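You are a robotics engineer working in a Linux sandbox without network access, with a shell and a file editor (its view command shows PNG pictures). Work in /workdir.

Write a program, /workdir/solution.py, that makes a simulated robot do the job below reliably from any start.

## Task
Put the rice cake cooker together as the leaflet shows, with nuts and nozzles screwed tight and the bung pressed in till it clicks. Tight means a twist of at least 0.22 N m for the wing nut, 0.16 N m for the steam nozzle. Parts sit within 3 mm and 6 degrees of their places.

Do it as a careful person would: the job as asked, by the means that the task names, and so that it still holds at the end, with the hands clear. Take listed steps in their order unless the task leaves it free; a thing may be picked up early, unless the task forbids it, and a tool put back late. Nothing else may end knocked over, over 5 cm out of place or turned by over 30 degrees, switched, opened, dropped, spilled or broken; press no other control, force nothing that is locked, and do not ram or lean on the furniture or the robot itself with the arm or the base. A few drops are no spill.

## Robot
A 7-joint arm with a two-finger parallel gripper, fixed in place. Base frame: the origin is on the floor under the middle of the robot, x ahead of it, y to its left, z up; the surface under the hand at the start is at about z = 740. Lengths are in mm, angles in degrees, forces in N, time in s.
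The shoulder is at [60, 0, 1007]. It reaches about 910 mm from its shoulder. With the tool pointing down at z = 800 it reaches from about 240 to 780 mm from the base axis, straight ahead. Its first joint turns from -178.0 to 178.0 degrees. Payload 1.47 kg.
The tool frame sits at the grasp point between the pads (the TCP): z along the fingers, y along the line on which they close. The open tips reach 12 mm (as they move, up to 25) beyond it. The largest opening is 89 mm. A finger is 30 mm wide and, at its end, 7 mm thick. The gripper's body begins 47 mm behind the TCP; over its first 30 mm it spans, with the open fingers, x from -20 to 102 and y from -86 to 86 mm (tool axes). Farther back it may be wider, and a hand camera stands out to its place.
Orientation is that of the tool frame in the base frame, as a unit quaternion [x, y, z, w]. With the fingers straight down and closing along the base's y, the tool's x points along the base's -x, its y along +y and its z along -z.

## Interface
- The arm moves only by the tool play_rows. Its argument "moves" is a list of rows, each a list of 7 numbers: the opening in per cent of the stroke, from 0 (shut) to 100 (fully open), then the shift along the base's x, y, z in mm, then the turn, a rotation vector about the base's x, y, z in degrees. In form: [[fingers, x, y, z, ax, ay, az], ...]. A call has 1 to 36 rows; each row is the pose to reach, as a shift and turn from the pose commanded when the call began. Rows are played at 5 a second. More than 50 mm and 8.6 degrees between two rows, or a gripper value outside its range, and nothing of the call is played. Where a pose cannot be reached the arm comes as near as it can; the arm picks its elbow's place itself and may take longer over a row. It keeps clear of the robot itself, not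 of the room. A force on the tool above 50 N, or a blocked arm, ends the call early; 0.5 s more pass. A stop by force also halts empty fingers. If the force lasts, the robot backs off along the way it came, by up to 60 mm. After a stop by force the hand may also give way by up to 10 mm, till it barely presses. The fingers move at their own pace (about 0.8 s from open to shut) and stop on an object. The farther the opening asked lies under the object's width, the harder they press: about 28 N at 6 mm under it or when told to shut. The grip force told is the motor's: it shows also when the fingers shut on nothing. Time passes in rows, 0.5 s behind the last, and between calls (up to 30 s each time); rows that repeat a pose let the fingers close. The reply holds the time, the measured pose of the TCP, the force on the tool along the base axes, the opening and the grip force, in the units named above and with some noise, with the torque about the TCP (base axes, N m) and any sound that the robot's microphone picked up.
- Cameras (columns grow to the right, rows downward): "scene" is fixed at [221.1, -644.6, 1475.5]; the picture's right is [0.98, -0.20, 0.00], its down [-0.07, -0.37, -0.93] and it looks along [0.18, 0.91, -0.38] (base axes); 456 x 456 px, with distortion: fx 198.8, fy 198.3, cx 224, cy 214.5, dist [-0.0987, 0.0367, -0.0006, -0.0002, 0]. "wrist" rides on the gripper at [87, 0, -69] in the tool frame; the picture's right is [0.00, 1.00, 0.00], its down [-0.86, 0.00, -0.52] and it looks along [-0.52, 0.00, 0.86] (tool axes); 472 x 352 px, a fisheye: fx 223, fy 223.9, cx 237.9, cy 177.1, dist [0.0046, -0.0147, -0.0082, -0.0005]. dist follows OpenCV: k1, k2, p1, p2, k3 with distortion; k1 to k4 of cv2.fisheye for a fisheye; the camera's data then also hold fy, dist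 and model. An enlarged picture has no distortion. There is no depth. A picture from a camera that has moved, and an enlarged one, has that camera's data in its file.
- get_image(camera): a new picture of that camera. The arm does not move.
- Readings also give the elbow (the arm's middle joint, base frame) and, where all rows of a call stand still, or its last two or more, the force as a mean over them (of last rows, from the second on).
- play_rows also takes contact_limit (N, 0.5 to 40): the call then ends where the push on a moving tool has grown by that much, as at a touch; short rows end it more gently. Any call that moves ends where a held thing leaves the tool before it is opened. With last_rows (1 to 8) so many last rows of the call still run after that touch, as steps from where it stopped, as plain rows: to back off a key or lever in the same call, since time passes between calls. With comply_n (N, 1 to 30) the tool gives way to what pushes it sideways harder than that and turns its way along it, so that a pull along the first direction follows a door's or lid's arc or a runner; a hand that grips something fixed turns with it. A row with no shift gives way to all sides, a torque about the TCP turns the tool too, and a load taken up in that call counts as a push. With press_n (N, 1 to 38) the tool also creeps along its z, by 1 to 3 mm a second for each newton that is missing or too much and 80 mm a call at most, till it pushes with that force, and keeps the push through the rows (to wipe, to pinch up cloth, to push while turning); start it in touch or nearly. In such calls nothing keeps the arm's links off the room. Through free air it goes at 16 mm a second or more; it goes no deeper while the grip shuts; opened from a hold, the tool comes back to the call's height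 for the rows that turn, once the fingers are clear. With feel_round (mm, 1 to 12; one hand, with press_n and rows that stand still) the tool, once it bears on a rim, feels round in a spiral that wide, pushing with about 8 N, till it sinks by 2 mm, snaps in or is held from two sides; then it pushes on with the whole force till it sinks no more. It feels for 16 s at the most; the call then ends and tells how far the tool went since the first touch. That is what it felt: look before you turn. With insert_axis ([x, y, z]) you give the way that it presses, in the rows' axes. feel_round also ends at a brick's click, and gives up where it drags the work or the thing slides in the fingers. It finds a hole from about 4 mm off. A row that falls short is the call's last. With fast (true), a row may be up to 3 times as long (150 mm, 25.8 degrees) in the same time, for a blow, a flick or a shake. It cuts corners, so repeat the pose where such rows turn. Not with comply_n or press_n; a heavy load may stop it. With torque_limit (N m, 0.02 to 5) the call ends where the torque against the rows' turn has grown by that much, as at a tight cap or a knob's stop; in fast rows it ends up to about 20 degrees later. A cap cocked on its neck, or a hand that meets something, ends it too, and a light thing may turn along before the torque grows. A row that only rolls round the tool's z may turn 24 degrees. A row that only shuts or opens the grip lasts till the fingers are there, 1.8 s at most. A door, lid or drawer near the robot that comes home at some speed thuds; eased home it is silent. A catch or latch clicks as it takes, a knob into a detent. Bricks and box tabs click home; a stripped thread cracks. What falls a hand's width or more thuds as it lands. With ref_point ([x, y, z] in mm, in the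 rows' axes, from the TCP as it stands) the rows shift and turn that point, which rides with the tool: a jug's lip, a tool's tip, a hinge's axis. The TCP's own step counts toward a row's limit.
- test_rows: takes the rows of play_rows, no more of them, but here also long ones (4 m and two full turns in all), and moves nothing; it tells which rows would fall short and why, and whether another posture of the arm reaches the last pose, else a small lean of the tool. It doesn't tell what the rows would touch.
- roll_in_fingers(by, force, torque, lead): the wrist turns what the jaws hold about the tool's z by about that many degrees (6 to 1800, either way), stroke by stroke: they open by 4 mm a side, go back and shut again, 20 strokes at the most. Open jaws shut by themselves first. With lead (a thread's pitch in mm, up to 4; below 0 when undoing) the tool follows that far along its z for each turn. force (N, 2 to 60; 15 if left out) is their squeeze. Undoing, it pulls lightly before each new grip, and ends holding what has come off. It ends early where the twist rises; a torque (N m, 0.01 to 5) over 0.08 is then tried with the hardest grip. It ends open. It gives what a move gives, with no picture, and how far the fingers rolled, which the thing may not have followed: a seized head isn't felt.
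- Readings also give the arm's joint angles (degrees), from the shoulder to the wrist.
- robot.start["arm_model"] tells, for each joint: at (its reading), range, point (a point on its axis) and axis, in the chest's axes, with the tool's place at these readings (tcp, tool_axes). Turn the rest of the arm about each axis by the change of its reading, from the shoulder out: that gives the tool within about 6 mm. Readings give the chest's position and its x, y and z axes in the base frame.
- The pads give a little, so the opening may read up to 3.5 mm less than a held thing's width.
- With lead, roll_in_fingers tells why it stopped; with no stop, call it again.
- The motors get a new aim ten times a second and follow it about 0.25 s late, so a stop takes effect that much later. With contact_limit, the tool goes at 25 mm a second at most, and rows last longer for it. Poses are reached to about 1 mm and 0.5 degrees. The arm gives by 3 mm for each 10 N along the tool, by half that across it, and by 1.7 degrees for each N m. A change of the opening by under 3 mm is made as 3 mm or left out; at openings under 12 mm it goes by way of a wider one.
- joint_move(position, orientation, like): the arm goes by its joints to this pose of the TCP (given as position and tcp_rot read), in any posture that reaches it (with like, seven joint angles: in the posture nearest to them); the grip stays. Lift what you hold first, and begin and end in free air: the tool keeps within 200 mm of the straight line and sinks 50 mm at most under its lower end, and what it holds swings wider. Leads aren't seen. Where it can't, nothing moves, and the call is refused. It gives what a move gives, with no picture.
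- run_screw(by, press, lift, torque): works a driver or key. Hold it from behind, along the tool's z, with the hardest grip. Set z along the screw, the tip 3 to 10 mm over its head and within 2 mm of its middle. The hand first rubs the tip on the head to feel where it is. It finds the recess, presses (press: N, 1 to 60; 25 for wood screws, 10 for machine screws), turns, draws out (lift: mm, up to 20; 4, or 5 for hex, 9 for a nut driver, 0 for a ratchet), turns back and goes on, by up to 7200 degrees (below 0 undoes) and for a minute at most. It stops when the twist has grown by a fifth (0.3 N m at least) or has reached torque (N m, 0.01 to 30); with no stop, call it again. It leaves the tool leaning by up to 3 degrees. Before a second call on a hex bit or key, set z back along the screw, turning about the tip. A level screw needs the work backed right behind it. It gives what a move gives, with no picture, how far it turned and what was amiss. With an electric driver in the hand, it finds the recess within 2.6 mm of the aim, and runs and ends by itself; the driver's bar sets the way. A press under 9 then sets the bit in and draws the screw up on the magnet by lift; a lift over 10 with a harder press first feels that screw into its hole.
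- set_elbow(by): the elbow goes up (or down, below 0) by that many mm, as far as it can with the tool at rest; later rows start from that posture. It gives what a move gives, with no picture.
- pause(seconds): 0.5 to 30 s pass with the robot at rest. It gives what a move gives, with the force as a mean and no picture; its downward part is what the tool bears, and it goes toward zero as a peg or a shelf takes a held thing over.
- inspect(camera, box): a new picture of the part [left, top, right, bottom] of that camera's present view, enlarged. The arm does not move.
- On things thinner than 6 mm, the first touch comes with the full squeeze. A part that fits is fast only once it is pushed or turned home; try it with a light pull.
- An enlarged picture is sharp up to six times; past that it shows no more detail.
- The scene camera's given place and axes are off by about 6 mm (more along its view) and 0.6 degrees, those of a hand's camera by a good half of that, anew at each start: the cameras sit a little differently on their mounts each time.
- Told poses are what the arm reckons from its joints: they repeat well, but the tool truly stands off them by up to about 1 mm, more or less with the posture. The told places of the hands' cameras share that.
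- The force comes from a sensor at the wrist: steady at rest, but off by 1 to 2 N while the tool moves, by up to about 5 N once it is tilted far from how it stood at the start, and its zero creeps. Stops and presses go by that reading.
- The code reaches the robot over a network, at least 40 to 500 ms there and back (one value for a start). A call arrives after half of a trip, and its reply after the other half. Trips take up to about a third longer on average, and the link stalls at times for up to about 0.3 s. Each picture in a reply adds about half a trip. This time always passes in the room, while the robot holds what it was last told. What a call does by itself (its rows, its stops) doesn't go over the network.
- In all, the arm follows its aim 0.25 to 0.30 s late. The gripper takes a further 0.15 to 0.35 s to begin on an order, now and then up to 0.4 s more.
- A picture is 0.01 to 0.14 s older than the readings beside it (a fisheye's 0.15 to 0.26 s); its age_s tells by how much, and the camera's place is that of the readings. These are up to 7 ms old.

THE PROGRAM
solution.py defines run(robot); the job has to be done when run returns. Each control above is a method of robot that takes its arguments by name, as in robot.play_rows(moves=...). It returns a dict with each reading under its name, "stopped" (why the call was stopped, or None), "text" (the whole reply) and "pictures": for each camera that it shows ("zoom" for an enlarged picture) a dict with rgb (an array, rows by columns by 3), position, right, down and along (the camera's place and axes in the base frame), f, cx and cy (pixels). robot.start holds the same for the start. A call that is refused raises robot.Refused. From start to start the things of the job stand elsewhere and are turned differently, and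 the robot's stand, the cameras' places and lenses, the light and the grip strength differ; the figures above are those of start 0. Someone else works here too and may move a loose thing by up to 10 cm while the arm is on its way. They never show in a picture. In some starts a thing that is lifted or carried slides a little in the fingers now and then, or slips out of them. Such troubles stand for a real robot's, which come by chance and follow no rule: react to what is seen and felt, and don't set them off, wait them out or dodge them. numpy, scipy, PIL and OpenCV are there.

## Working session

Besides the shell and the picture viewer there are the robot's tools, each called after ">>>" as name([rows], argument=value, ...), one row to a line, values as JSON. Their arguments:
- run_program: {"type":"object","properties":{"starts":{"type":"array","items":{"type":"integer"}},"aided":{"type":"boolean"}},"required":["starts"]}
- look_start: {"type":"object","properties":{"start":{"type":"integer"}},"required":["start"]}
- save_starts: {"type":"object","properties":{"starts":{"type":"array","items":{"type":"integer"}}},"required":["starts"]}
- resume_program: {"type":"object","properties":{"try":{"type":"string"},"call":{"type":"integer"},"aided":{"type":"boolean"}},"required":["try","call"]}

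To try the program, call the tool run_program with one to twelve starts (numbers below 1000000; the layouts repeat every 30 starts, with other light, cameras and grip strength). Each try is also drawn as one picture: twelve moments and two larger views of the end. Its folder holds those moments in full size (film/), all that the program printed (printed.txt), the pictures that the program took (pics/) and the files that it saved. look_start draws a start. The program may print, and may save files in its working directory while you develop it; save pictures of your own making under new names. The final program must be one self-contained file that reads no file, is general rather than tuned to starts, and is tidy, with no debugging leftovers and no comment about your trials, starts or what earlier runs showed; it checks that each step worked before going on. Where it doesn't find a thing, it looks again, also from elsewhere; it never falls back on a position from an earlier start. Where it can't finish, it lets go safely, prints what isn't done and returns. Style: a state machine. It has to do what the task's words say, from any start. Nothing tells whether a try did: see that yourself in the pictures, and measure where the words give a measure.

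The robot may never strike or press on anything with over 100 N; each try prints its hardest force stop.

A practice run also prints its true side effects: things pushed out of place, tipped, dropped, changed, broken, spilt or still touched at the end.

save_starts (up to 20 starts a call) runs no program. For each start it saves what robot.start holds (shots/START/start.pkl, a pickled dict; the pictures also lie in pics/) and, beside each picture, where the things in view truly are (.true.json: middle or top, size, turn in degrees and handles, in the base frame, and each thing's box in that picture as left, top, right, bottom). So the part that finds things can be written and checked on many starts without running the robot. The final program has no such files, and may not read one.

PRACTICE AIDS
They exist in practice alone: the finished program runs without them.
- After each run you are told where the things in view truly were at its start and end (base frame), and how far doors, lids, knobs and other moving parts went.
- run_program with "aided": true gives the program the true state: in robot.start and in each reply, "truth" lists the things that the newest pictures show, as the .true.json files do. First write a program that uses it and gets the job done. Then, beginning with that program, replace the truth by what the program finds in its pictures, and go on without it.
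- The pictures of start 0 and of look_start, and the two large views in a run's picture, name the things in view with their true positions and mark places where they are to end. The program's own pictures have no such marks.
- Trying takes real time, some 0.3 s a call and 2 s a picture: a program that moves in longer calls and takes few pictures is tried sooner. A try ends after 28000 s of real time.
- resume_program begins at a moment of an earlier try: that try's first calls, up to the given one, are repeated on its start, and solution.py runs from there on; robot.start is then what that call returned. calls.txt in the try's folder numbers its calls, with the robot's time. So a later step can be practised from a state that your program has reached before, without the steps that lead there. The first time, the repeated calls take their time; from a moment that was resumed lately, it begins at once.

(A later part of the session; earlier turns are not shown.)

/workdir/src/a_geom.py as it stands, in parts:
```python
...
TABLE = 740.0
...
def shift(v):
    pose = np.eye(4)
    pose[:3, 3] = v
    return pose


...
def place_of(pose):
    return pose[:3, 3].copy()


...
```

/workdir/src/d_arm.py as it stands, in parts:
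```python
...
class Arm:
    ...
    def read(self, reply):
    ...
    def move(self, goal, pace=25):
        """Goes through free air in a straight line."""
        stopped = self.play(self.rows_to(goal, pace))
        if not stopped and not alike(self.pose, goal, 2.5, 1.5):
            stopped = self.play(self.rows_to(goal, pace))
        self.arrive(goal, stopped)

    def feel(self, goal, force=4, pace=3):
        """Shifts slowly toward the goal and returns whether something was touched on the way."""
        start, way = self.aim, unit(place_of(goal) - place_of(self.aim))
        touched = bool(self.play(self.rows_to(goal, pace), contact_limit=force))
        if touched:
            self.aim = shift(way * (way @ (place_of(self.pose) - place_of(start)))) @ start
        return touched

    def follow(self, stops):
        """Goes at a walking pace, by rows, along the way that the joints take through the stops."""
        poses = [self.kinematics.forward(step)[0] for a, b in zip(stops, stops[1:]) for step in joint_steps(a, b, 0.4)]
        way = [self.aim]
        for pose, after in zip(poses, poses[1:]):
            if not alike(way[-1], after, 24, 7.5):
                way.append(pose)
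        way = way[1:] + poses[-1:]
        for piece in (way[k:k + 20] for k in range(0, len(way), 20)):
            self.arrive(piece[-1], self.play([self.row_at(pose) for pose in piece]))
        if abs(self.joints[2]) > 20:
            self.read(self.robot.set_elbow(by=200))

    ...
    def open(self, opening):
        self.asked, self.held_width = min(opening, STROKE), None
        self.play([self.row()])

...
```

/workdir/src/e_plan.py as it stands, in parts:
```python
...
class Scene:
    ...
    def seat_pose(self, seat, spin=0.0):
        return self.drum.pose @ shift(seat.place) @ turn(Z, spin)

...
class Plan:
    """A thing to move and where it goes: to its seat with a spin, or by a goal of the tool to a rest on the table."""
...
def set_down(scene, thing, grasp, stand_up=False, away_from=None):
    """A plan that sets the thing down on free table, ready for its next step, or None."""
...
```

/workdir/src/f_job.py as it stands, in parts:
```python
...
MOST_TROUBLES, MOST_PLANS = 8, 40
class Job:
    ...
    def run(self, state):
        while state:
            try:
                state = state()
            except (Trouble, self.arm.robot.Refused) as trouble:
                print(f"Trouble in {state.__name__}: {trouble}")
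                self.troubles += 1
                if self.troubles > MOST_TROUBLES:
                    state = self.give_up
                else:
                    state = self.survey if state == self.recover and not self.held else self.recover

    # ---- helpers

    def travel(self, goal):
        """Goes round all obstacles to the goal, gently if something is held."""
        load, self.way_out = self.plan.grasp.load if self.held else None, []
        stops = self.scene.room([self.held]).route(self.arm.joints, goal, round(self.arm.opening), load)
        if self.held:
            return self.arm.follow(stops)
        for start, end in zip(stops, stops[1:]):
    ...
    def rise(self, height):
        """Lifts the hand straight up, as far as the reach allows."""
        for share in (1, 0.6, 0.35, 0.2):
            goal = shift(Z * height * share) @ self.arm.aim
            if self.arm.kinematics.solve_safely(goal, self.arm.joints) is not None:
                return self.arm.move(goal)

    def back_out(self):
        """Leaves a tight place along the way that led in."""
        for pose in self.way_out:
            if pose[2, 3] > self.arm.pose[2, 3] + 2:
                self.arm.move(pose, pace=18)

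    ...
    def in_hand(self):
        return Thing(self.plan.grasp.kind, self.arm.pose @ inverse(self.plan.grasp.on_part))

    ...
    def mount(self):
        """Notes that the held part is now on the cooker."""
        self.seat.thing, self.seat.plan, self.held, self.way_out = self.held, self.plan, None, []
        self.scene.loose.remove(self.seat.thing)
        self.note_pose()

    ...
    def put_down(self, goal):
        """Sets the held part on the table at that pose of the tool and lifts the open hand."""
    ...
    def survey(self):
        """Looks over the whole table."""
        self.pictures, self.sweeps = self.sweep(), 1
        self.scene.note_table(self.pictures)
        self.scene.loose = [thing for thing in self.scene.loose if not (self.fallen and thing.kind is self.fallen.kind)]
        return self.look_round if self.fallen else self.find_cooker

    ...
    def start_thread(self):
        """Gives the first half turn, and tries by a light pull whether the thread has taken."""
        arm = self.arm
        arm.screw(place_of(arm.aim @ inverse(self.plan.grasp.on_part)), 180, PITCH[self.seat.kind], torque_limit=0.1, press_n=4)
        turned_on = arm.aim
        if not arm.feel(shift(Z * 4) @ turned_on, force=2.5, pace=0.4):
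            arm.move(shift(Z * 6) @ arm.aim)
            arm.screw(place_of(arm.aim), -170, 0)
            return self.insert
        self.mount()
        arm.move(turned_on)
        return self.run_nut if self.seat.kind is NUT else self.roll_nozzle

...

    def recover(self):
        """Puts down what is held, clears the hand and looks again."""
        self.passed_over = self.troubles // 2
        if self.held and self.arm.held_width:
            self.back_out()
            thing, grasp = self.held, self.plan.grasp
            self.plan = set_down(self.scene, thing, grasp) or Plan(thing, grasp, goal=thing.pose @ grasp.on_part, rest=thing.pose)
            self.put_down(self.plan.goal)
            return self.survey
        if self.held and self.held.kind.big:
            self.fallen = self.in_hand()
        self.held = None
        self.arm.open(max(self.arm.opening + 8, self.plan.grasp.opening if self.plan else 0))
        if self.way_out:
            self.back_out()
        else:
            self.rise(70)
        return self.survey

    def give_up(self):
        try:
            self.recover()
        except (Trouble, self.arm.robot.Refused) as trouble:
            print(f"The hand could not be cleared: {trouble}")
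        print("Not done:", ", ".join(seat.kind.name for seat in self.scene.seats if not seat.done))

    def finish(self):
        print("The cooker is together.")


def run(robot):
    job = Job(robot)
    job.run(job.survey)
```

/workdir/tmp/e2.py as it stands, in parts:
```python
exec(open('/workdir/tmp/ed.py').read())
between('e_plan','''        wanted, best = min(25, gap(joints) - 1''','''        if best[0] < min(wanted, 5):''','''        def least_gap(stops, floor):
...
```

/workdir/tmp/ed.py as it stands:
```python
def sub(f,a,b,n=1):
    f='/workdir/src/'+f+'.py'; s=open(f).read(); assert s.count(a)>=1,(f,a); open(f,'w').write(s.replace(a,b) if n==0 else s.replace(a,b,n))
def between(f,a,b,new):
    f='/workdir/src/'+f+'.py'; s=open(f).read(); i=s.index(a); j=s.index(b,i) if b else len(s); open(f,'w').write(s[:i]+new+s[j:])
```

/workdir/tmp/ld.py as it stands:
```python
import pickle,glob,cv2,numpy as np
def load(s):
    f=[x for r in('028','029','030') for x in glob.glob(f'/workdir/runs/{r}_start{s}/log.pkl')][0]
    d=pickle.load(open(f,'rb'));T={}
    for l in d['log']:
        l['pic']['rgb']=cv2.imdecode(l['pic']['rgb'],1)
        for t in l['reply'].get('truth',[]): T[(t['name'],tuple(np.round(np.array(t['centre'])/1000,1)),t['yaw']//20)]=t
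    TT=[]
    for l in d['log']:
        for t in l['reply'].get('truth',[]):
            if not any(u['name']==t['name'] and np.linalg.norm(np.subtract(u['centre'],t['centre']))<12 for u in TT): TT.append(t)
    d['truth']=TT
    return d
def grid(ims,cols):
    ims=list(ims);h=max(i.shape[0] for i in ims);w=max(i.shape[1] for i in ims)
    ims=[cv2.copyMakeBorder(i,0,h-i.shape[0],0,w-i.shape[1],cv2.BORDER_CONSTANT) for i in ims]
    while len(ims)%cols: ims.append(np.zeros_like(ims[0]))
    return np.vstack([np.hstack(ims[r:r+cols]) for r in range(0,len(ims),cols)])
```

```bash
cd /workdir; tail -c +29501 src/c_vision.py; cat dev/spy.py; cat dev/d2.py; cat tmp/r1.py; cat tmp/lg.sh; cat tmp/pv.py; cat tmp/ed.py
```

```text
           if score > 0.2 and is_new(thing, found, count):
                (found if score > (0.5 if kind is TUBE else 0.6) else doubtful).append(thing)
    return found, doubtful


def is_new(thing, known, count):
    """Whether the thing can be one more of count such parts."""
    like = [other for other in known if other.kind is thing.kind]
    return len(like) < count and all(flat(thing.middle - other.middle) > 0.8 * max(other.kind.radius, 28) for other in like)


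# ================= dev harness
import pickle, time, traceback, os, builtins
LOG=[]; OUT=open('log.txt','w')
def say(*a): print(*a,file=OUT,flush=True)
def r1(v,n=1): return np.round(np.asarray(v,float),n).tolist()
NAMES={'cooker drum':DRUM,'splash plate':PLATE,'sealing ring':RING,'cooker lid':LID,'bamboo tube':TUBE,'wing nut':NUT,'steam nozzle':NOZZLE,'filler bung':BUNG}
KINDS={k.name:k for k in NAMES.values()}
CALLS=[0]; CAP=1700
class Spy:
    def __init__(s,robot): s.r=robot; s.start=robot.start; s.Refused=robot.Refused; s.n=0; s.truth=[]; s.t=0
    def __getattr__(s,name):
        def call(**kw):
            s.n+=1; CALLS[0]+=1
            if CALLS[0]>CAP: raise Stop()
            try: r=getattr(s.r,name)(**kw)
            except s.r.Refused as e:
                say(f'  #{s.n} {name} REFUSED {e} {kw if name=="joint_move" else ""}'); s.n-=1; raise
            k={a:b for a,b in r.items() if a!='pictures'}
            k['pictures']={c:{**p,'rgb':cv2.imencode('.png',p['rgb'])[1]} for c,p in r.get('pictures',{}).items()}
            LOG.append((name,kw,k))
            if r.get('truth'): s.truth=r['truth']
            if 'position' in r and (name!='pause'):
                s.t=r['time']; o={a:b for a,b in kw.items() if a not in('moves','position','orientation','like')}
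                extra={a:b for a,b in r.items() if not a.startswith('stopped') and a not in('text','time','position','tcp_rot','gripper_width','grip_force','contact_force','mean force','moment','joint angles','truth','pictures','elbow','chest position','chest axes','stopped','arm_model',"joints allow a turn about the tool's z of")}
                say(f"  #{s.n} t{r['time']} {name[:4]} {len(kw.get('moves',[])) or ''} {r1(kw['moves'][-1]) if 'moves' in kw else ''} {o or ''} p{r['position']} w{r['gripper_width']} F{r.get('mean force') or r['contact_force']} M{r['moment'][2]} q{[round(x) for x in r['joint angles']]} {(r['stopped'] or '').split(';')[0]} {extra or ''}")
            return r
        return call
def terr(t):
    c=t.middle if t.kind is not DRUM else apply(t.pose,[-3.2,0,60])
    U=[u for u in SPY.truth if NAMES.get(u['name']) is t.kind]
    if not U: return 'no truth'
    u=min(U,key=lambda u:np.linalg.norm(c-u['centre']))
    return f"err{r1(c-u['centre'])} yaw{round(wrap(t.yaw-u['yaw']+(90 if t.kind is NUT else 0),t.kind.period),1) if t.kind.period else ''} tilt {t.tilt:.0f}/{u['tilt']}"
_fit=fit_edges; QUIET=[]; _fh=fit_held
def fit_held(picture,thing,others):
    QUIET.append(1); r=_fh(picture,thing,others); QUIET.pop(); g=picture.tool@shift(Z*18); m=inverse(g)@r[1].pose@inverse(thing.pose)@g
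    say(f"    HELD #{SPY.n} {thing.kind.name} share {r[0]:.2f} slid {r1(m[:3,3])} {r1(rotation_between(np.eye(4),m))} before {terr(thing)} after {terr(r[1])}")
    return r
def fit_edges(pictures,things,others,spreads,*a,**k):
    if QUIET: return _fit(pictures,things,others,spreads,*a,**k)
    before=things[0].pose; m=things[0].middle; b=terr(things[0]); r=_fit(pictures,things,others,spreads,*a,**k)
    say(f"    FIT #{SPY.n} {things[0].kind.name}x{len(things)} {len(pictures)}pic spr{spreads[2]} share {r[0]:.2f} hits {r[1]} moved {r1(things[0].middle-m)} {r1(rotation_between(before,things[0].pose))} before {b} after {terr(things[0])}"+(f' mount {r1(pictures[0].lens.mount,2)}' if k.get('calibrate') else ''))
    return r
_rec=recognise; _fs=fit_seated; _fl=find_loose
def recognise(pictures,guess,reach,others):
    QUIET.append(1); r=_rec(pictures,guess,reach,others); QUIET.pop()
    say(f"    REC #{SPY.n} {guess.kind.name} {r[0]:.2f} moved {r1(r[1].middle-guess.middle)} {wrap(r[1].yaw-guess.yaw):.0f} {terr(r[1])}")
    return r
def fit_seated(pictures,thing,others):
    QUIET.append(1); r=_fs(pictures,thing,others); QUIET.pop()
    say(f"    SEATED #{SPY.n} {thing.kind.name} {r[0]:.2f} off {r1(r[1].middle-thing.middle)} tilt {r[1].tilt:.1f} nominal {terr(thing)}")
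    return r
_ff=find_fallen
def find_fallen(*a):
    QUIET.append(1); r=_ff(*a); QUIET.pop()
    say(f"    FALLEN #{SPY.n} {r[1].kind.name} {len(a[0])}pic {r[0]:.2f} at {r1(r[1].middle,0)} {terr(r[1])}")
    return r
def find_loose(*a):
    r=_fl(*a)
    say(f"    LOOSE #{SPY.n}",*[f"{t.kind.name[-4:]}{r1(t.middle[:2],0)}t{t.tilt:.0f}" for t in r[0]],'| doubt',*[f"{t.kind.name[-4:]}{r1(t.middle[:2],0)}" for t in r[1]])
    return r
def dump(job):
    sc=job.scene; T=lambda t:None if t is None else (t.kind.name,t.pose,t.askew)
    p=job.plan; every=sc.things()
    return dict(aim=job.arm.aim,mount=job.arm.lens.mount,asked=job.arm.asked,held_width=job.arm.held_width,top=sc.top,leaflet=None if sc.leaflet is None else sc.leaflet.pose,
        drum=T(sc.drum),loose=[T(t) for t in sc.loose],seats=[(T(s.thing),{a:b for a,b in vars(s).items() if a not in('kind','thing','place','plan')}) for s in sc.seats],
        seat=None if job.seat not in sc.seats else sc.seats.index(job.seat),held=job.held is not None,
        plan=None if p is None or p.thing not in every else (every.index(p.thing),{**vars(p.grasp),'kind':p.grasp.kind.name},p.spin,p.goal,p.rest),
        way_out=job.way_out,askew=job.cocked,fallen=T(job.fallen),simple={a:b for a,b in vars(job).items() if isinstance(b,(int,float,bool))})
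def restore(job,d):
    sc=job.scene; T=lambda t:None if t is None else Thing(KINDS[t[0]],*t[1:])
    job.arm.lens.mount=d['mount']; job.arm.asked=d['asked']; job.arm.held_width=d['held_width']; sc.top=d['top']; sc.margins=cv2.distanceTransform(sc.top,cv2.DIST_L2,5)*TABLE_GRID.cell; sc.leaflet=None if d['leaflet'] is None else Leaflet(d['leaflet'])
    sc.drum=T(d['drum']); sc.loose=[T(t) for t in d['loose']]
    for s,(t,v) in zip(sc.seats,d['seats']): s.thing=T(t); vars(s).update(v)
    job.seat=None if d['seat'] is None else sc.seats[d['seat']]
    if d['plan']:
        i,g,spin,goal,rest=d['plan']; G=Grasp.__new__(Grasp); G.straight=False; vars(G).update(g); G.kind=KINDS[g['kind']]
        job.plan=Plan(sc.things()[i],G,spin,goal,rest)
    if job.seat and job.seat.thing: job.seat.plan=job.plan
    job.held=job.plan.thing if d['held'] else None
    vars(job).update(d['simple']); job.way_out=d.get('way_out',[]); job.cocked=d.get('askew'); job.fallen=next((t for t in sc.loose if t.askew),T(d.get('fallen')))
STATES={}
class Stop(BaseException): pass
def watch(name):
    f=getattr(Job,name)
    @functools.wraps(f)
    def g(self):
        if DEPTH: return f(self)
        STATES[SPY.n]=(name,pickle.dumps(dump(self)))
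        p=self.plan
        say(f"== #{SPY.n} t{SPY.t} {name} seat {self.seat and self.seat.kind.name} "+(f"{p.thing.kind.name} tilt {p.thing.tilt:.0f} at {r1(p.thing.middle,0)} r{flat(p.thing.middle-SHOULDER):.0f} lean {angle_between((p.thing.pose@p.grasp.on_part)[:3,2],-Z):.0f} "+('seat' if p.goal is None else f'to {r1(p.rest[:3,3],0)}') if name=='pick' else f'by {r1(place_of(p.goal)-place_of(p.thing.pose@p.grasp.on_part),0)}' if name=='push_cooker' else ''))
        if STOP(self,name): raise Stop()
        DEPTH.append(1)
        try: return f(self)
        except Trouble as e: say('!! TROUBLE',name,e); raise
        finally: DEPTH.pop()
    setattr(Job,name,g)
DEPTH=[]
_fo=Job.foot_height
def _foot(self):
    h=_fo(self)
    if self.held: say(f'    FOOT #{SPY.n} {self.seat.kind.name} {h:.1f}')
    return h
Job.foot_height=_foot
for _n in STATE_NAMES: watch(_n)
def run(robot):
    global SPY
    SPY=Spy(robot); first=robot.start; state='survey'
    try:
        if RESUME:
            old=pickle.load(open(f'/workdir/runs/{RESUME[0]}/log.pkl','rb')); first=old['start']; SPY.start=first
            job=Job(SPY); state,d=old['states'][RESUME[1]]; d0=pickle.loads(d); restore(job,d0); SPY.n=RESUME[1]
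            job.arm.aim=d0['aim']; job.arm.read(robot.start if 'position' in robot.start else [r for _,_,r in old['log'][:RESUME[1]-old['n0']] if 'position' in r][-1])
            state=RESUME[2] if len(RESUME)>2 else state
        else: job=Job(SPY)
        job.run(getattr(job,state))
    except Stop: pass
    except Exception: say(traceback.format_exc()); print(traceback.format_exc()[-600:])
    pickle.dump(dict(log=LOG,states=STATES,start=first,n0=RESUME[1] if RESUME else 0),open('log.pkl','wb'))

# drops near the cooker, with the real recovery
import zlib
SEED=2; CHANCE={PLATE:0,RING:0,LID:0,NUT:0.5,NOZZLE:0.4,BUNG:0.5,TUBE:0.4}; CAP=2400
RNG=None; TRIED=set()
def drop_at(self,dist):
    scene=self.scene; load=self.plan.grasp.load
    stops=scene.room([self.held]).route(self.arm.joints,seat_way(scene,self.seat,self.plan.grasp,self.plan.spin)[0],round(self.arm.opening),load)
    goal=place_of(scene.seat_pose(self.seat)); done=[stops[0]]
    for a,b in zip(stops,stops[1:]):
        for q in joint_steps(a,b,0.4):
            c=place_of(self.arm.kinematics.forward(q)[0]@inverse(self.plan.grasp.on_part))
            if flat(c-goal)<dist: break
        else: done.append(b); continue
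        done.append(q); break
    self.way_out=[]; self.arm.follow(done); t=self.in_hand()
    self.arm.open(self.plan.grasp.opening+20); self.arm.read(SPY.pause(seconds=1.5))
    say('!! DROP',SPY.n,t.kind.name,'from',r1(apply(inverse(scene.drum.pose),t.middle),0))
    raise Trouble('test drop')
_carry=Job.carry
@functools.wraps(_carry)
def carry(self):
    global RNG
    if RNG is None: RNG=np.random.default_rng(zlib.crc32(self.arm.robot.start['pictures']['wrist']['rgb'].tobytes())+SEED)
    k=self.scene.seats.index(self.seat); kind=self.seat.kind
    if k not in TRIED and not RESUME:
        TRIED.add(k)
        if RNG.random()<CHANCE[kind]: drop_at(self,RNG.uniform(20,190) if kind.big else RNG.uniform(3,140))
    return _carry(self)
Job.carry=carry
exec(open('/workdir/tmp/lib.py').read())
import re,time
NAMES={'cooker drum':DRUM,'splash plate':PLATE,'sealing ring':RING,'cooker lid':LID,'bamboo tube':TUBE,'wing nut':NUT,'steam nozzle':NOZZLE,'filler bung':BUNG}
KINDS={k.name:k for k in NAMES.values()}
def scene_at(d,n):
    k=max(m for m in d['states'] if m<n); name,s=d['states'][k]; s=pickle.loads(s)
    sc=Scene(Kinematics(d['start'])); T=lambda t:None if t is None else Thing(KINDS[t[0]],*t[1:])
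    sc.top=s['top']; sc.margins=None if sc.top is None else cv2.distanceTransform(sc.top,cv2.DIST_L2,5)*TABLE_GRID.cell; sc.leaflet=None if s['leaflet'] is None else Leaflet(s['leaflet']); sc.drum=T(s['drum']); sc.loose=[T(t) for t in s['loose']]
    for q,(t,v) in zip(sc.seats,s['seats']): q.thing=T(t); vars(q).update(v)
    lens=Lens(d['start']); lens.mount=s['mount']
    return name,s,sc,lens
def pic(d,n,lens): return Picture(shot(d,n),lens,reading(d,n)['gripper_width'])
def terr(t,truth):
    c=t.middle; U=[u for u in truth if NAMES.get(u['name']) is t.kind]
    if not U: return 'no truth'
    u=min(U,key=lambda u:np.linalg.norm(c-u['centre']))
    roll=np.degrees(np.arcsin(t.pose[2,1]))
    return f"err{np.round(c-u['centre'],1)} yaw {wrap(t.yaw-u['yaw']+(90 if t.kind is NUT else 0),t.kind.period or 360):.0f} tilt {t.tilt:.0f}/{u['tilt']} roll {roll:.0f}/{u['foot_top_z']}"
def overlay(p,things,size=300,col=(0,255,0)):
    im=p.rgb[...,::-1].copy()
    for t in things:
        try: e=visible_edges(p,[t],[])
        except Exception: continue
        for u in p.project(e[:,:3]): cv2.circle(im,tuple(np.int32(np.round(u))),1,col,-1)
    return cv2.resize(im,(size,size),interpolation=cv2.INTER_AREA)
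if __name__=='__main__':
  ims=[]
  for run in sys.argv[1:]:
    d=L(run)
    for n,(nm,kw,r) in enumerate(d['log'],1+d['n0']):
        if nm!='inspect' or run=='033_start3' and n>440: continue
        name,s,sc,lens=scene_at(d,n)
        if name!='pick': continue
        t=sc.things()[s['plan'][0]]
        if t.kind.radius>60: continue
        p=pic(d,n,lens); t0=time.time()
        share,seen=recognise([p],t,16,sc.backdrop([t]))
        print(run[4:],n,t.kind.name[-4:],'%.2f'%share,terr(seen,r['truth']),'%.1fs'%(time.time()-t0))
        if share<0.75: ims.append(overlay(p,[seen]))
  if ims: cv2.imwrite('/workdir/tmp/a.png',grid(ims[:15],5))
#!/bin/bash
# lg.sh run from to : compact log
awk -v a=$2 -v b=$3 '{ if (match($0,/#[0-9]+/)) n=substr($0,RSTART+1,RLENGTH-1)+0; if (n>=a && n<=b) print }' /workdir/runs/$1/log.txt | sed -E 's/ q\[[^]]*\]//; s/stopped in row ([0-9]+): the force on the tool changed by as much as was asked/TOUCH r\1/; s/\.0([],])/\1/g; s/-0([],])/0\1/g; s/, /,/g; s/.contact_limit.: /cl/; s/ +/ /g' | cut -c1-${4:-230}
import sys,pickle,cv2,numpy as np
sys.path.insert(0,'/workdir/tmp')
from ld import grid
# pv.py cols size run:n,n,n run:n ...
cols,size=int(sys.argv[1]),int(sys.argv[2]);ims=[]
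for a in sys.argv[3:]:
    run,ns=a.split(':');d=pickle.load(open(f'/workdir/runs/{run}/log.pkl','rb'))
    for n in map(int,ns.split(',')):
        r=d['log'][n-1-d['n0']][2]
        p=list(r['pictures'].values())[-1]
        im=cv2.imdecode(p['rgb'],1)[...,::-1]
        im=cv2.resize(im,(size,int(size*im.shape[0]/im.shape[1])),interpolation=cv2.INTER_AREA)
        cv2.putText(im,f'{run} #{n}',(3,14),0,0.45,(0,255,255),1);ims.append(im)
cv2.imwrite('/workdir/tmp/a.png',grid(ims,cols))
def sub(f,a,b,n=1):
    f='/workdir/src/'+f+'.py'; s=open(f).read(); assert s.count(a)>=1,(f,a); open(f,'w').write(s.replace(a,b) if n==0 else s.replace(a,b,n))
def between(f,a,b,new):
    f='/workdir/src/'+f+'.py'; s=open(f).read(); i=s.index(a); j=s.index(b,i) if b else len(s); open(f,'w').write(s[:i]+new+s[j:])
```

```bash
cd /workdir; for r in 050_start109 050_start122; do echo $r; grep -nE '^==|^!!' runs/$r/log.txt | grep -B6 -A3 TROUBLE | grep -A8 -B8 'start_thread' | head -40 | cut -c1-150; done
```

```text
050_start109
566:== #536 t1068.4 carry seat steam nozzle 
569:== #539 t1071.7 insert seat steam nozzle 
574:== #542 t1078.7 start_thread seat steam nozzle 
580:== #547 t1090.0 insert seat steam nozzle 
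586:== #551 t1094.7 start_thread seat steam nozzle 
592:== #556 t1105.4 insert seat steam nozzle 
595:!! TROUBLE insert the arm was stopped: it fell short
596:== #558 t1107.5 recover seat steam nozzle 
600:!! TROUBLE recover the arm was stopped: stopped in row 13: the force on the tool passed its limit at 79 N (the readings are from after the stop); 
601:== #561 t1115.1 recover seat steam nozzle 
603:!! TROUBLE recover the arm was stopped: stopped in row 4: the force on the tool passed its limit at 91 N (the readings are from after the stop); t
604:== #562 t1117.0 recover seat steam nozzle 
606:!! TROUBLE recover the arm was stopped: stopped in row 4: the force on the tool passed its limit at 61 N (the readings are from after the stop); t
050_start122
242:== #281 t608.1 carry seat wing nut 
247:== #286 t617.8 insert seat wing nut 
252:== #289 t626.4 start_thread seat wing nut 
256:== #292 t633.2 run_nut seat wing nut 
277:== #312 t714.3 check seat wing nut 
288:== #319 t725.9 choose seat wing nut 
289:!! TROUBLE choose no wing nut was found
290:== #319 t725.9 recover seat wing nut 
293:== #321 t733.5 survey seat wing nut 
301:== #340 t761.6 find_cooker seat wing nut 
--
756:== #786 t1808.5 transfer seat steam nozzle 
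762:== #791 t1821.8 choose seat steam nozzle 
763:== #791 t1821.8 pick seat steam nozzle steam nozzle tilt 0 at [168.0, 509.0, 760.0] r520 lean 0 seat
774:== #803 t1843.2 carry seat steam nozzle 
777:== #806 t1847.6 insert seat steam nozzle 
782:== #809 t1856.2 start_thread seat steam nozzle 
787:!! TROUBLE start_thread the arm was stopped: it fell short
788:== #813 t1865.1 recover seat steam nozzle 
792:!! TROUBLE recover the arm was stopped: stopped in row 13: the force on the tool passed its limit at 73 N (the readings are from after the stop); 
793:== #816 t1876.8 recover seat steam nozzle 
795:!! TROUBLE recover the arm was stopped: stopped in row 4: the force on the tool passed its limit at 73 N (the readings are from after the stop); t
796:== #817 t1878.8 recover seat steam nozzle 
798:!! TROUBLE recover the arm was stopped: stopped in row 4: the force on the tool passed its limit at 68 N (the readings are from after the stop); t
799:== #818 t1880.7 recover seat steam nozzle 
801:!! TROUBLE recover the arm was stopped: stopped in row 4: the force on the tool passed its limit at 64 N (the readings are from after the stop); t
```

```bash
cd /workdir; tmp/lg.sh 050_start109 539 561 260; echo; tmp/lg.sh 050_start122 806 816 260; echo; tmp/lg.sh 050_start122 286 293 260
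```

```text
 FIT #539 drumx7 1pic spr0 share 0.64 hits 207 moved [0,0,0] [0,0,0] before err[-1.8,0,0] yaw0.3 tilt 0/0 after err[-1.8,0,0] yaw0.3 tilt 0/0
== #539 t1071.7 insert seat steam nozzle 
 #540 t1074.3 play 1 [0,0,0,0,0,0,0] p[369.2,511.8,951.6] w25.6 F[0.2,0.3,-1.5] M0.01 
 #541 t1076.6 play 8 [0,0,0,-37,0,0,0] {cl4} p[369.8,511.5,914.2] w25.6 F[0.1,0.3,-1.3] M0.02 
 #542 t1078.7 play 8 [0,0,0,-14,0,0,0] {cl3} p[369.3,511.8,904.9] w25.6 F[0.2,0.2,-1] M0.0 TOUCH r7 
 FOOT #542 steam nozzle 5.2
== #542 t1078.7 start_thread seat steam nozzle 
 #543 t1082.5 play 9 [0,0,0,-0.8,0,0,-180] {'torque_limit': 0.1,'press_n': 4} p[369.1,512.1,904.1] w25.6 F[-0.8,-0.6,2.9] M0.04 
 #544 t1085.5 play 11 [0,0,0,4,0,0,0] {cl2.5} p[369.1,512.1,904.2] w25.6 F[0.2,0.7,-2.8] M-0.01 
 #545 t1086.5 play 1 [0,0,0,6,0,0,0] p[369,510.3,905.1] w25.6 F[0.6,-1.2,-14.1] M0.01 
 #546 t1087.4 play 1 [0,0,0,0,0,0,0] p[368.9,510.9,905.9] w25.6 F[1.22,-1.13,-15.06] M0.01 
 #547 t1090.0 play 9 [0,0,0,0,0,0,170] p[369.4,511.7,907.3] w25.6 F[1,-0.2,-13.8] M0.02 
== #547 t1090.0 insert seat steam nozzle 
 #548 t1091.1 play 2 [0,0.1,-0.4,4.5,-0.2,0.1,10.2] p[369.3,511.1,910.8] w25.2 F[0.9,-0.6,-14.6] M0.04 
 #549 t1092.1 play 1 [0,0,0,0,0,0,0] p[369.3,511.1,910.9] w25.2 F[1.17,-0.72,-14.71] M0.04 
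 #550 t1093.0 play 1 [0,0,0,0,0,0,0] {cl4} p[369.3,511.1,910.9] w25.2 F[1.23,-0.76,-14.71] M0.04 
 #551 t1094.7 play 8 [0,0,0,-14,0,0,0] {cl3} p[367.2,513.9,908.3] w25.2 F[-1.5,2.3,-8.5] M0.03 TOUCH r5 
 FOOT #551 steam nozzle 8.6
== #551 t1094.7 start_thread seat steam nozzle 
 #552 t1098.1 play 9 [0,0,0,-0.8,0,0,-180] {'torque_limit': 0.1,'press_n': 4} p[367.1,515.4,905.4] w25.2 F[-4.1,0.3,3.1] M0.05 
 #553 t1101.0 play 11 [0,0,0,4,0,0,0] {cl2.5} p[367.1,515.4,905.4] w25.2 F[-2.2,1.9,-1.2] M0.03 
 #554 t1102.0 play 1 [0,0,0,6,0,0,0] p[366.6,513.9,905.5] w25.2 F[-1.4,2.4,-9.8] M0.05 
 #555 t1102.9 play 1 [0,0,0,0,0,0,0] p[366.7,513.8,905.6] w25.2 F[-1.34,2.45,-9.63] M0.05 
 #556 t1105.4 play 9 [0,0,0,0,0,0,170] p[367.4,513.4,906.7] w25.2 F[-1.9,2.8,-7.8] M-0.01 
== #556 t1105.4 insert seat steam nozzle 
 #557 t1106.6 play 2 [0,4.1,-3.7,3.3,0.9,-0.5,9.7] p[372.7,507.7,907.4] w25.2 F[-1.5,1.8,-9.8] M0.01 
 #558 t1107.5 play 1 [0,0,0,0,0,0,0] p[372.9,507.7,907.5] w25.2 F[-1.5,2.12,-9.81] M0.03 
!! TROUBLE insert the arm was stopped: it fell short
== #558 t1107.5 recover seat steam nozzle 
 #559 t1109.7 play 3 [0,-2,0,37,0,0,0] p[372.2,507.5,945.6] w25.2 F[0.3,-0.2,-17.9] M0.01 
 #560 t1111.4 play 1 [0,0,0,0,0,0,0] p[371.6,507.8,946.1] w25.2 F[0.25,-0.05,-17.86] M0.01 
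 #561 t1115.1 play 13 [0,-137.7,16.1,-151,0,0,-76.9] p[252.4,538.6,884.9] w24.8 F[-0.2,0.1,-13.1] M-0.02 stopped in row 13: the force on the tool passed its limit at 79 N (the readings are from after the stop) {'stops so far': '1,the hardest at 79 N'}
!! TROUBLE recover the arm was stopped: stopped in row 13: the force on the tool passed its limit at 79 N (the readings are from after the stop); the commanded pose is now the measured one
== #561 t1115.1 recover seat steam nozzle 

 FIT #806 drumx7 1pic spr0 share 0.71 hits 269 moved [-0.4,0.1,0] [0,0,0] before err[0,-0.3,0] yaw0.4 tilt 0/0 after err[-0.4,-0.2,0] yaw0.4 tilt 0/0
== #806 t1847.6 insert seat steam nozzle 
 #807 t1851.2 play 1 [0,-0.4,0.1,0,0,0,0] p[313.7,496.3,951.9] w26.0 F[-0.1,-1.7,-2.3] M-0.02 
 #808 t1853.8 play 8 [0,0,0,-37,0,0,0] {cl4} p[313.1,496.1,914.3] w26.0 F[0,-1.9,-2.1] M-0.02 
 #809 t1856.2 play 8 [0,0,0,-14,0,0,0] {cl3} p[313,496.6,905] w26.0 F[0,-2,-1.1] M-0.02 TOUCH r7 
 FOOT #809 steam nozzle 5.3
== #809 t1856.2 start_thread seat steam nozzle 
 #810 t1859.5 play 9 [0,0,0,-0.8,0,0,-180] {'torque_limit': 0.1,'press_n': 4} p[313.8,496.1,904.2] w26.0 F[-0.3,-4.6,3.7] M0.01 
 #811 t1862.7 play 11 [0,0,0,4,0,0,0] {cl2.5} p[313.7,496.1,904.2] w26.0 F[1.8,-3.7,-0.7] M-0.04 
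 #812 t1863.9 play 1 [0,0,0,6,0,0,0] p[312.6,495.8,904.4] w26.0 F[1.2,-2.2,-12.5] M0.0 
 #813 t1865.1 play 1 [0,0,0,0,0,0,0] p[313,495,905.1] w26.0 F[0.7,-2.7,-15.25] M0.01 
!! TROUBLE start_thread the arm was stopped: it fell short
== #813 t1865.1 recover seat steam nozzle 
 #814 t1871.8 play 24 [0,0.4,-0.1,38.6,0,0,180] p[312.7,496.9,948.6] w26.0 F[-0.4,-2,-19.1] M-0.02 
 #815 t1873.0 play 1 [0,0,0,0,0,0,0] p[313,496.7,948.6] w26.0 F[-0.41,-1.91,-19.09] M-0.03 
 #816 t1876.8 play 13 [0,-43.3,150.4,-151,0,0,-81] p[287.4,650.7,885.4] w25.2 F[0.8,-2.8,-11.6] M-0.01 stopped in row 13: the force on the tool passed its limit at 73 N (the readings are from after the stop) {'stops so far': '1,the hardest at 73 N'}
!! TROUBLE recover the arm was stopped: stopped in row 13: the force on the tool passed its limit at 73 N (the readings are from after the stop); the commanded pose is now the measured one
== #816 t1876.8 recover seat steam nozzle 

 FIT #286 drumx4 1pic spr0 share 0.56 hits 218 moved [-0.1,0.2,0] [0,0,0] before err[0.8,0.3,0] yaw0.0 tilt 0/0 after err[0.7,0.5,0] yaw0.1 tilt 0/0
== #286 t617.8 insert seat wing nut 
 #287 t621.4 play 1 [0,0,0.2,0,0,0,0] p[277.6,417.5,940.6] w3.9 F[-0.2,-1.4,-0.2] M0.0 
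 #288 t623.9 play 8 [0,0,0,-37,0,0,0] {cl4} p[277.6,417.5,903.8] w3.9 F[-0.1,-0.9,-0.3] M-0.01 {'heard': 'thud'}
 #289 t626.4 play 7 [0,0,0,-12,0,0,0] {cl3} p[277.8,418,895.7] w3.9 F[-0.2,-1,0.2] M0.0 TOUCH r7 
 FOOT #289 wing nut 6.8
== #289 t626.4 start_thread seat wing nut 
 #290 t629.6 play 9 [0,0,0,-0.6,0,0,-180] {'torque_limit': 0.1,'press_n': 4} p[278.6,416.3,894.5] w3.9 F[1.2,-4.7,3.3] M0.02 
 #291 t632.0 play 11 [0,0,0,4,0,0,0] {cl2.5} p[278.4,416.4,894.5] w3.9 F[1.7,-2.7,0.5] M-0.04 TOUCH r7 
 #292 t633.2 play 1 [0,0,0,-1,0,0,0] p[278.4,416.5,894.5] w3.9 F[1.3,-3.7,2.4] M-0.04 
== #292 t633.2 run_nut seat wing nut 
 #293 t638.7 play 11 [0,0,0,0,0,0,180] p[277.5,417,894.9] w3.9 F[-0.58,-1.86,0.68] M0.0 
```

```bash
cd /workdir; cp -r src tmp/src_050; cat > tmp/e.py <<'E'
exec(open('/workdir/tmp/ed.py').read())
sub('d_arm','''    def follow(self, stops):''','''    def comes_along(self):
        """Pulls lightly upward and returns whether what the fingers hold came along."""
        height = self.pose[2, 3]
        return not self.feel(shift(Z * 9) @ self.aim, force=2.5, pace=0.5) and self.pose[2, 3] > height + 3

    def follow(self, stops):''')
sub('f_job','''        if not arm.feel(shift(Z * 4) @ turned_on, force=2.5, pace=0.4):
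            arm.move(shift(Z * 6) @ arm.aim)
            arm.screw''','''        if arm.comes_along():
            arm.screw''')
sub('f_job','''                if self.troubles > MOST_TROUBLES:
                    state = self.give_up
                else:
                    state = self.survey if state == self.recover and not self.held else self.recover
''','''                state = self.after_trouble(state)

    def after_trouble(self, state):
        if self.troubles > MOST_TROUBLES:
            return self.give_up if state != self.give_up else None
        if state == self.put_aside and self.arm.held_width:
            return self.lower
        return self.survey if state == self.clear_hand else self.recover
''')
between('f_job','    def recover(self):','    def finish(self):','''    def recover(self):
        """Finds out what the hand holds after a trouble: a loose part, one that is fast on its seat, or nothing."""
        self.passed_over = self.troubles // 2
        if self.held and self.arm.held_width:
            entered = self.held.kind is self.seat.kind and not self.held.kind.big and np.linalg.norm(
                place_of(self.in_hand().pose) - place_of(self.scene.seat_pose(self.seat))) < 16
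            if not entered or self.arm.comes_along():
                return self.put_aside
            self.mount()
        return self.clear_hand

    def put_aside(self):
        """Takes the held part back to the table."""
        self.back_out()
        thing, grasp = self.held, self.plan.grasp
        self.plan = set_down(self.scene, thing, grasp) or Plan(thing, grasp, goal=thing.pose @ grasp.on_part, rest=thing.pose)
        self.put_down(self.plan.goal)
        return self.survey

    def lower(self):
        """Lowers a part that cannot be carried on until it rests on something."""
        self.way_out, self.arm.held_width = [self.arm.aim], None
        self.arm.feel(shift(Z * (TABLE - self.arm.aim[2, 3])) @ self.arm.aim, pace=5)
        return self.clear_hand

    def clear_hand(self):
        """Opens the fingers and lifts them."""
        if self.held and self.held.kind.big:
            self.fallen = self.in_hand()
        self.held = None
        self.arm.open(max(self.arm.opening + 8, self.plan.grasp.opening if self.plan else 0))
        if self.way_out:
            self.back_out()
        else:
            self.rise(70)
        return self.survey

    def give_up(self):
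        state = self.recover
        while state != self.survey:
            state = state()
        print("Not done:", ", ".join(seat.kind.name for seat in self.scene.seats if not seat.done))

''')
E
python3 tmp/e.py; python3 tmp/pv.py 4 400 050_start121:466,469,472,475 050_start107:421,423,426,429 2>&1 | tail -3; tmp/lg.sh 050_start107 412 436 200
```

```text
    p=list(r['pictures'].values())[-1]
      ~~~~~~~~~~~~~~~~~~~~~~~~~~~~^^^^
IndexError: list index out of range
 #413 t714.8 join p[400.5,-338.6,1125.4] w88.8 F[0.7,-0.3,0.3] M-0.02 
== #415 t714.8 find_cooker seat wing nut 
 #416 t720.6 play 1 [22.5,0,0,0,0,0,0] p[399,-339.6,1126.4] w20.0 F[0.77,-0.32,0.46] M-0.04 
 #417 t723.1 join p[595.3,-21.4,1054.7] w20.0 F[0.8,-0.3,0.5] M0.01 
 #418 t725.6 join p[497.1,373.2,971] w20.0 F[1.4,-0.3,0.6] M0.08 
 #421 t730.1 join p[549.7,379.4,972.9] w20.0 F[0.7,-0.2,0.4] M0.0 
 #424 t735.2 join p[508.9,426.6,972.3] w20.0 F[1,-0.3,0.5] M-0.01 
 #427 t738.7 join p[468.1,388.3,1015.4] w20.0 F[0.7,-0.2,0.6] M0.0 
 FIT #429 drumx5 6pic spr0 share 0.88 hits 2101 moved [-0.1,0.1,0] [0,0,0] before err[-1.7,-1.6,0] yaw0.1 tilt 0/0 after err[-1.8,-1.4,0] yaw0.2 tilt 0/0
 FIT #429 drumx5 6pic spr0 share 0.74 hits 1754 moved [0,0,0] [0,0,0] before err[-1.8,-1.4,0] yaw0.2 tilt 0/0 after err[-1.8,-1.4,0] yaw0.2 tilt 0/0
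== #429 t738.7 take_stock seat wing nut 
 LOOSE #429 tube[131,470]t0 tube[162,588]t0 tube[267,393]t0 zzle[385,243]t102 zzle[243,531]t102 zzle[300,323]t102 bung[798,132]t0 nut[608,284]t0 | doubt
== #429 t738.7 look_closer seat wing nut 
== #429 t738.7 choose seat wing nut 
== #429 t738.7 pick seat wing nut wing nut tilt 0 at [608,284,751] r617 lean 44 to [612,179,740]
 #430 t755.2 play 1 [27,0,0,0,0,0,0] p[468.5,388.6,1015] w24.0 F[0.63,-0.35,0.42] M-0.01 
 #431 t758.5 join p[577,247.1,927.6] w24.0 F[1.7,-0.4,0.7] M0.14 
 #432 t759.9 join p[576.6,246.8,837.8] w24.0 F[1.1,-0.2,0.8] M0.09 
 REC #434 wing nut 0.86 moved [-1.3,-1.8,0] 3 err[-1.3,0.2,0.2] yaw1.0 tilt 0/0
 #435 t763.3 play 3 [27,23.6,27.2,-39.6,0,0,3] p[600.3,274.6,798.2] w24.0 F[1.2,-0.4,0.6] M0.1 
```

```bash
cd /workdir; cat > tmp/e.py <<'E'
exec(open('/workdir/tmp/ed.py').read())
between('f_job','    def after_trouble(self, state):','    # ---- helpers','''    def after_trouble(self, state):
        """The state that follows a trouble. One in the mending itself leads on to a simpler way of mending."""
        if state in (self.recover, self.put_aside, self.lower):
            return self.lower if self.arm.held_width else self.clear_hand
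        return self.survey if state == self.clear_hand else self.recover

''')
between('f_job','    def give_up(self):','    def finish(self):','''    def give_up(self):
        print("Not done:", ", ".join(seat.kind.name for seat in self.scene.seats if not seat.done))

''')
sub('f_job','''        """Looks over the whole table."""
''','''        """Looks over the whole table."""
        if self.troubles > MOST_TROUBLES:
            return self.give_up
''')
E
python3 tmp/e.py; python3 tmp/pv.py 4 400 050_start121:466,469,472,475 050_start107:420,423,426,429 2>&1 | tail -3; tmp/lg.sh 050_start107 436 445 200; grep -E '^!!|LOOSE' runs/050_start107/log.txt | cut -c1-200 | tail -22
```

```text
 REC #437 wing nut 0.92 moved [0.6,0.1,0] -0 err[-0.8,0.3,0.2] yaw0.7 tilt 0/0
 #438 t766.4 play 1 [27,0.5,0.1,0,0,0,-0.2] p[600.3,274.6,798.2] w24.0 F[1.3,-0.3,0.7] M0.11 
 #439 t768.4 play 7 [27,0,0,-18.3,0,0,0] {cl3} p[601.2,274.4,779.8] w24.0 F[1.2,-0.4,0.6] M0.11 
 #440 t770.0 play 2 [0,0,0,0,0,0,0] p[601.2,274.5,779.8] w4.0 F[1.21,-0.36,0.72] M0.11 
 #441 t771.3 play 2 [0,0,0,18.3,0,0,0] p[601.1,274.5,798.3] w0.0 F[1.2,-0.5,0.6] M0.12 stopped in row 2: the held thing left the tool 
!! TROUBLE pick the part slipped out of the fingers
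== #441 t771.3 recover seat wing nut 
 #442 t772.8 play 1 [27,0,0,0,0,0,0] p[601.2,274.5,798.4] w24.0 F[1.07,-0.51,0.65] M0.1 
 #443 t774.4 play 4 [27,-22.9,-30.4,40,-0.1,-0.1,0.1] p[578.2,244,838.8] w24.0 F[1.4,-0.3,0.6] M0.12 
== #443 t774.4 survey seat wing nut 
 #444 t776.0 play 1 [100,0,0,0,0,0,0] p[578,244.1,838.2] w88.8 F[1.19,-0.29,0.68] M0.09 
 #445 t777.3 join p[577.4,243.8,877.7] w88.8 F[1.2,-0.1,0.8] M0.09 
    LOOSE #41 ring[575.0, 72.0]t0 late[695.0, 270.0]t0 lid[341.0, 648.0]t0 tube[130.0, 470.0]t0 tube[267.0, 391.0]t0 tube[162.0, 587.0]t0 zzle[384.0, 245.0]t102 zzle[300.0, 322.0]t102 zzle[243.0, 531.
!! DROP 178 wing nut from [-90.0, -184.0, 92.0]
    LOOSE #214 tube[163.0, 588.0]t0 tube[134.0, 471.0]t0 tube[266.0, 394.0]t0 zzle[385.0, 243.0]t102 zzle[243.0, 531.0]t102 zzle[301.0, 322.0]t102 bung[798.0, 131.0]t0  nut[170.0, 506.0]t90  nut[596.0
!! TROUBLE carry the part slipped out of the fingers
    LOOSE #280 tube[131.0, 469.0]t0 tube[161.0, 587.0]t0 tube[265.0, 392.0]t0 zzle[243.0, 531.0]t102 zzle[384.0, 244.0]t102 zzle[300.0, 322.0]t102 bung[797.0, 132.0]t0  nut[169.0, 505.0]t90  nut[607.0
!! TROUBLE pick the fingers closed to 0 mm
    LOOSE #429 tube[131.0, 470.0]t0 tube[162.0, 588.0]t0 tube[267.0, 393.0]t0 zzle[385.0, 243.0]t102 zzle[243.0, 531.0]t102 zzle[300.0, 323.0]t102 bung[798.0, 132.0]t0  nut[608.0, 284.0]t0 | doubt
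!! TROUBLE pick the part slipped out of the fingers
    LOOSE #474 tube[268.0, 393.0]t0 tube[163.0, 588.0]t0 tube[133.0, 471.0]t0 zzle[301.0, 322.0]t102 zzle[385.0, 245.0]t102 zzle[244.0, 531.0]t102 bung[798.0, 131.0]t0  nut[675.0, 478.0]t90 | doubt
!! TROUBLE choose there is no way to take the wing nut
```

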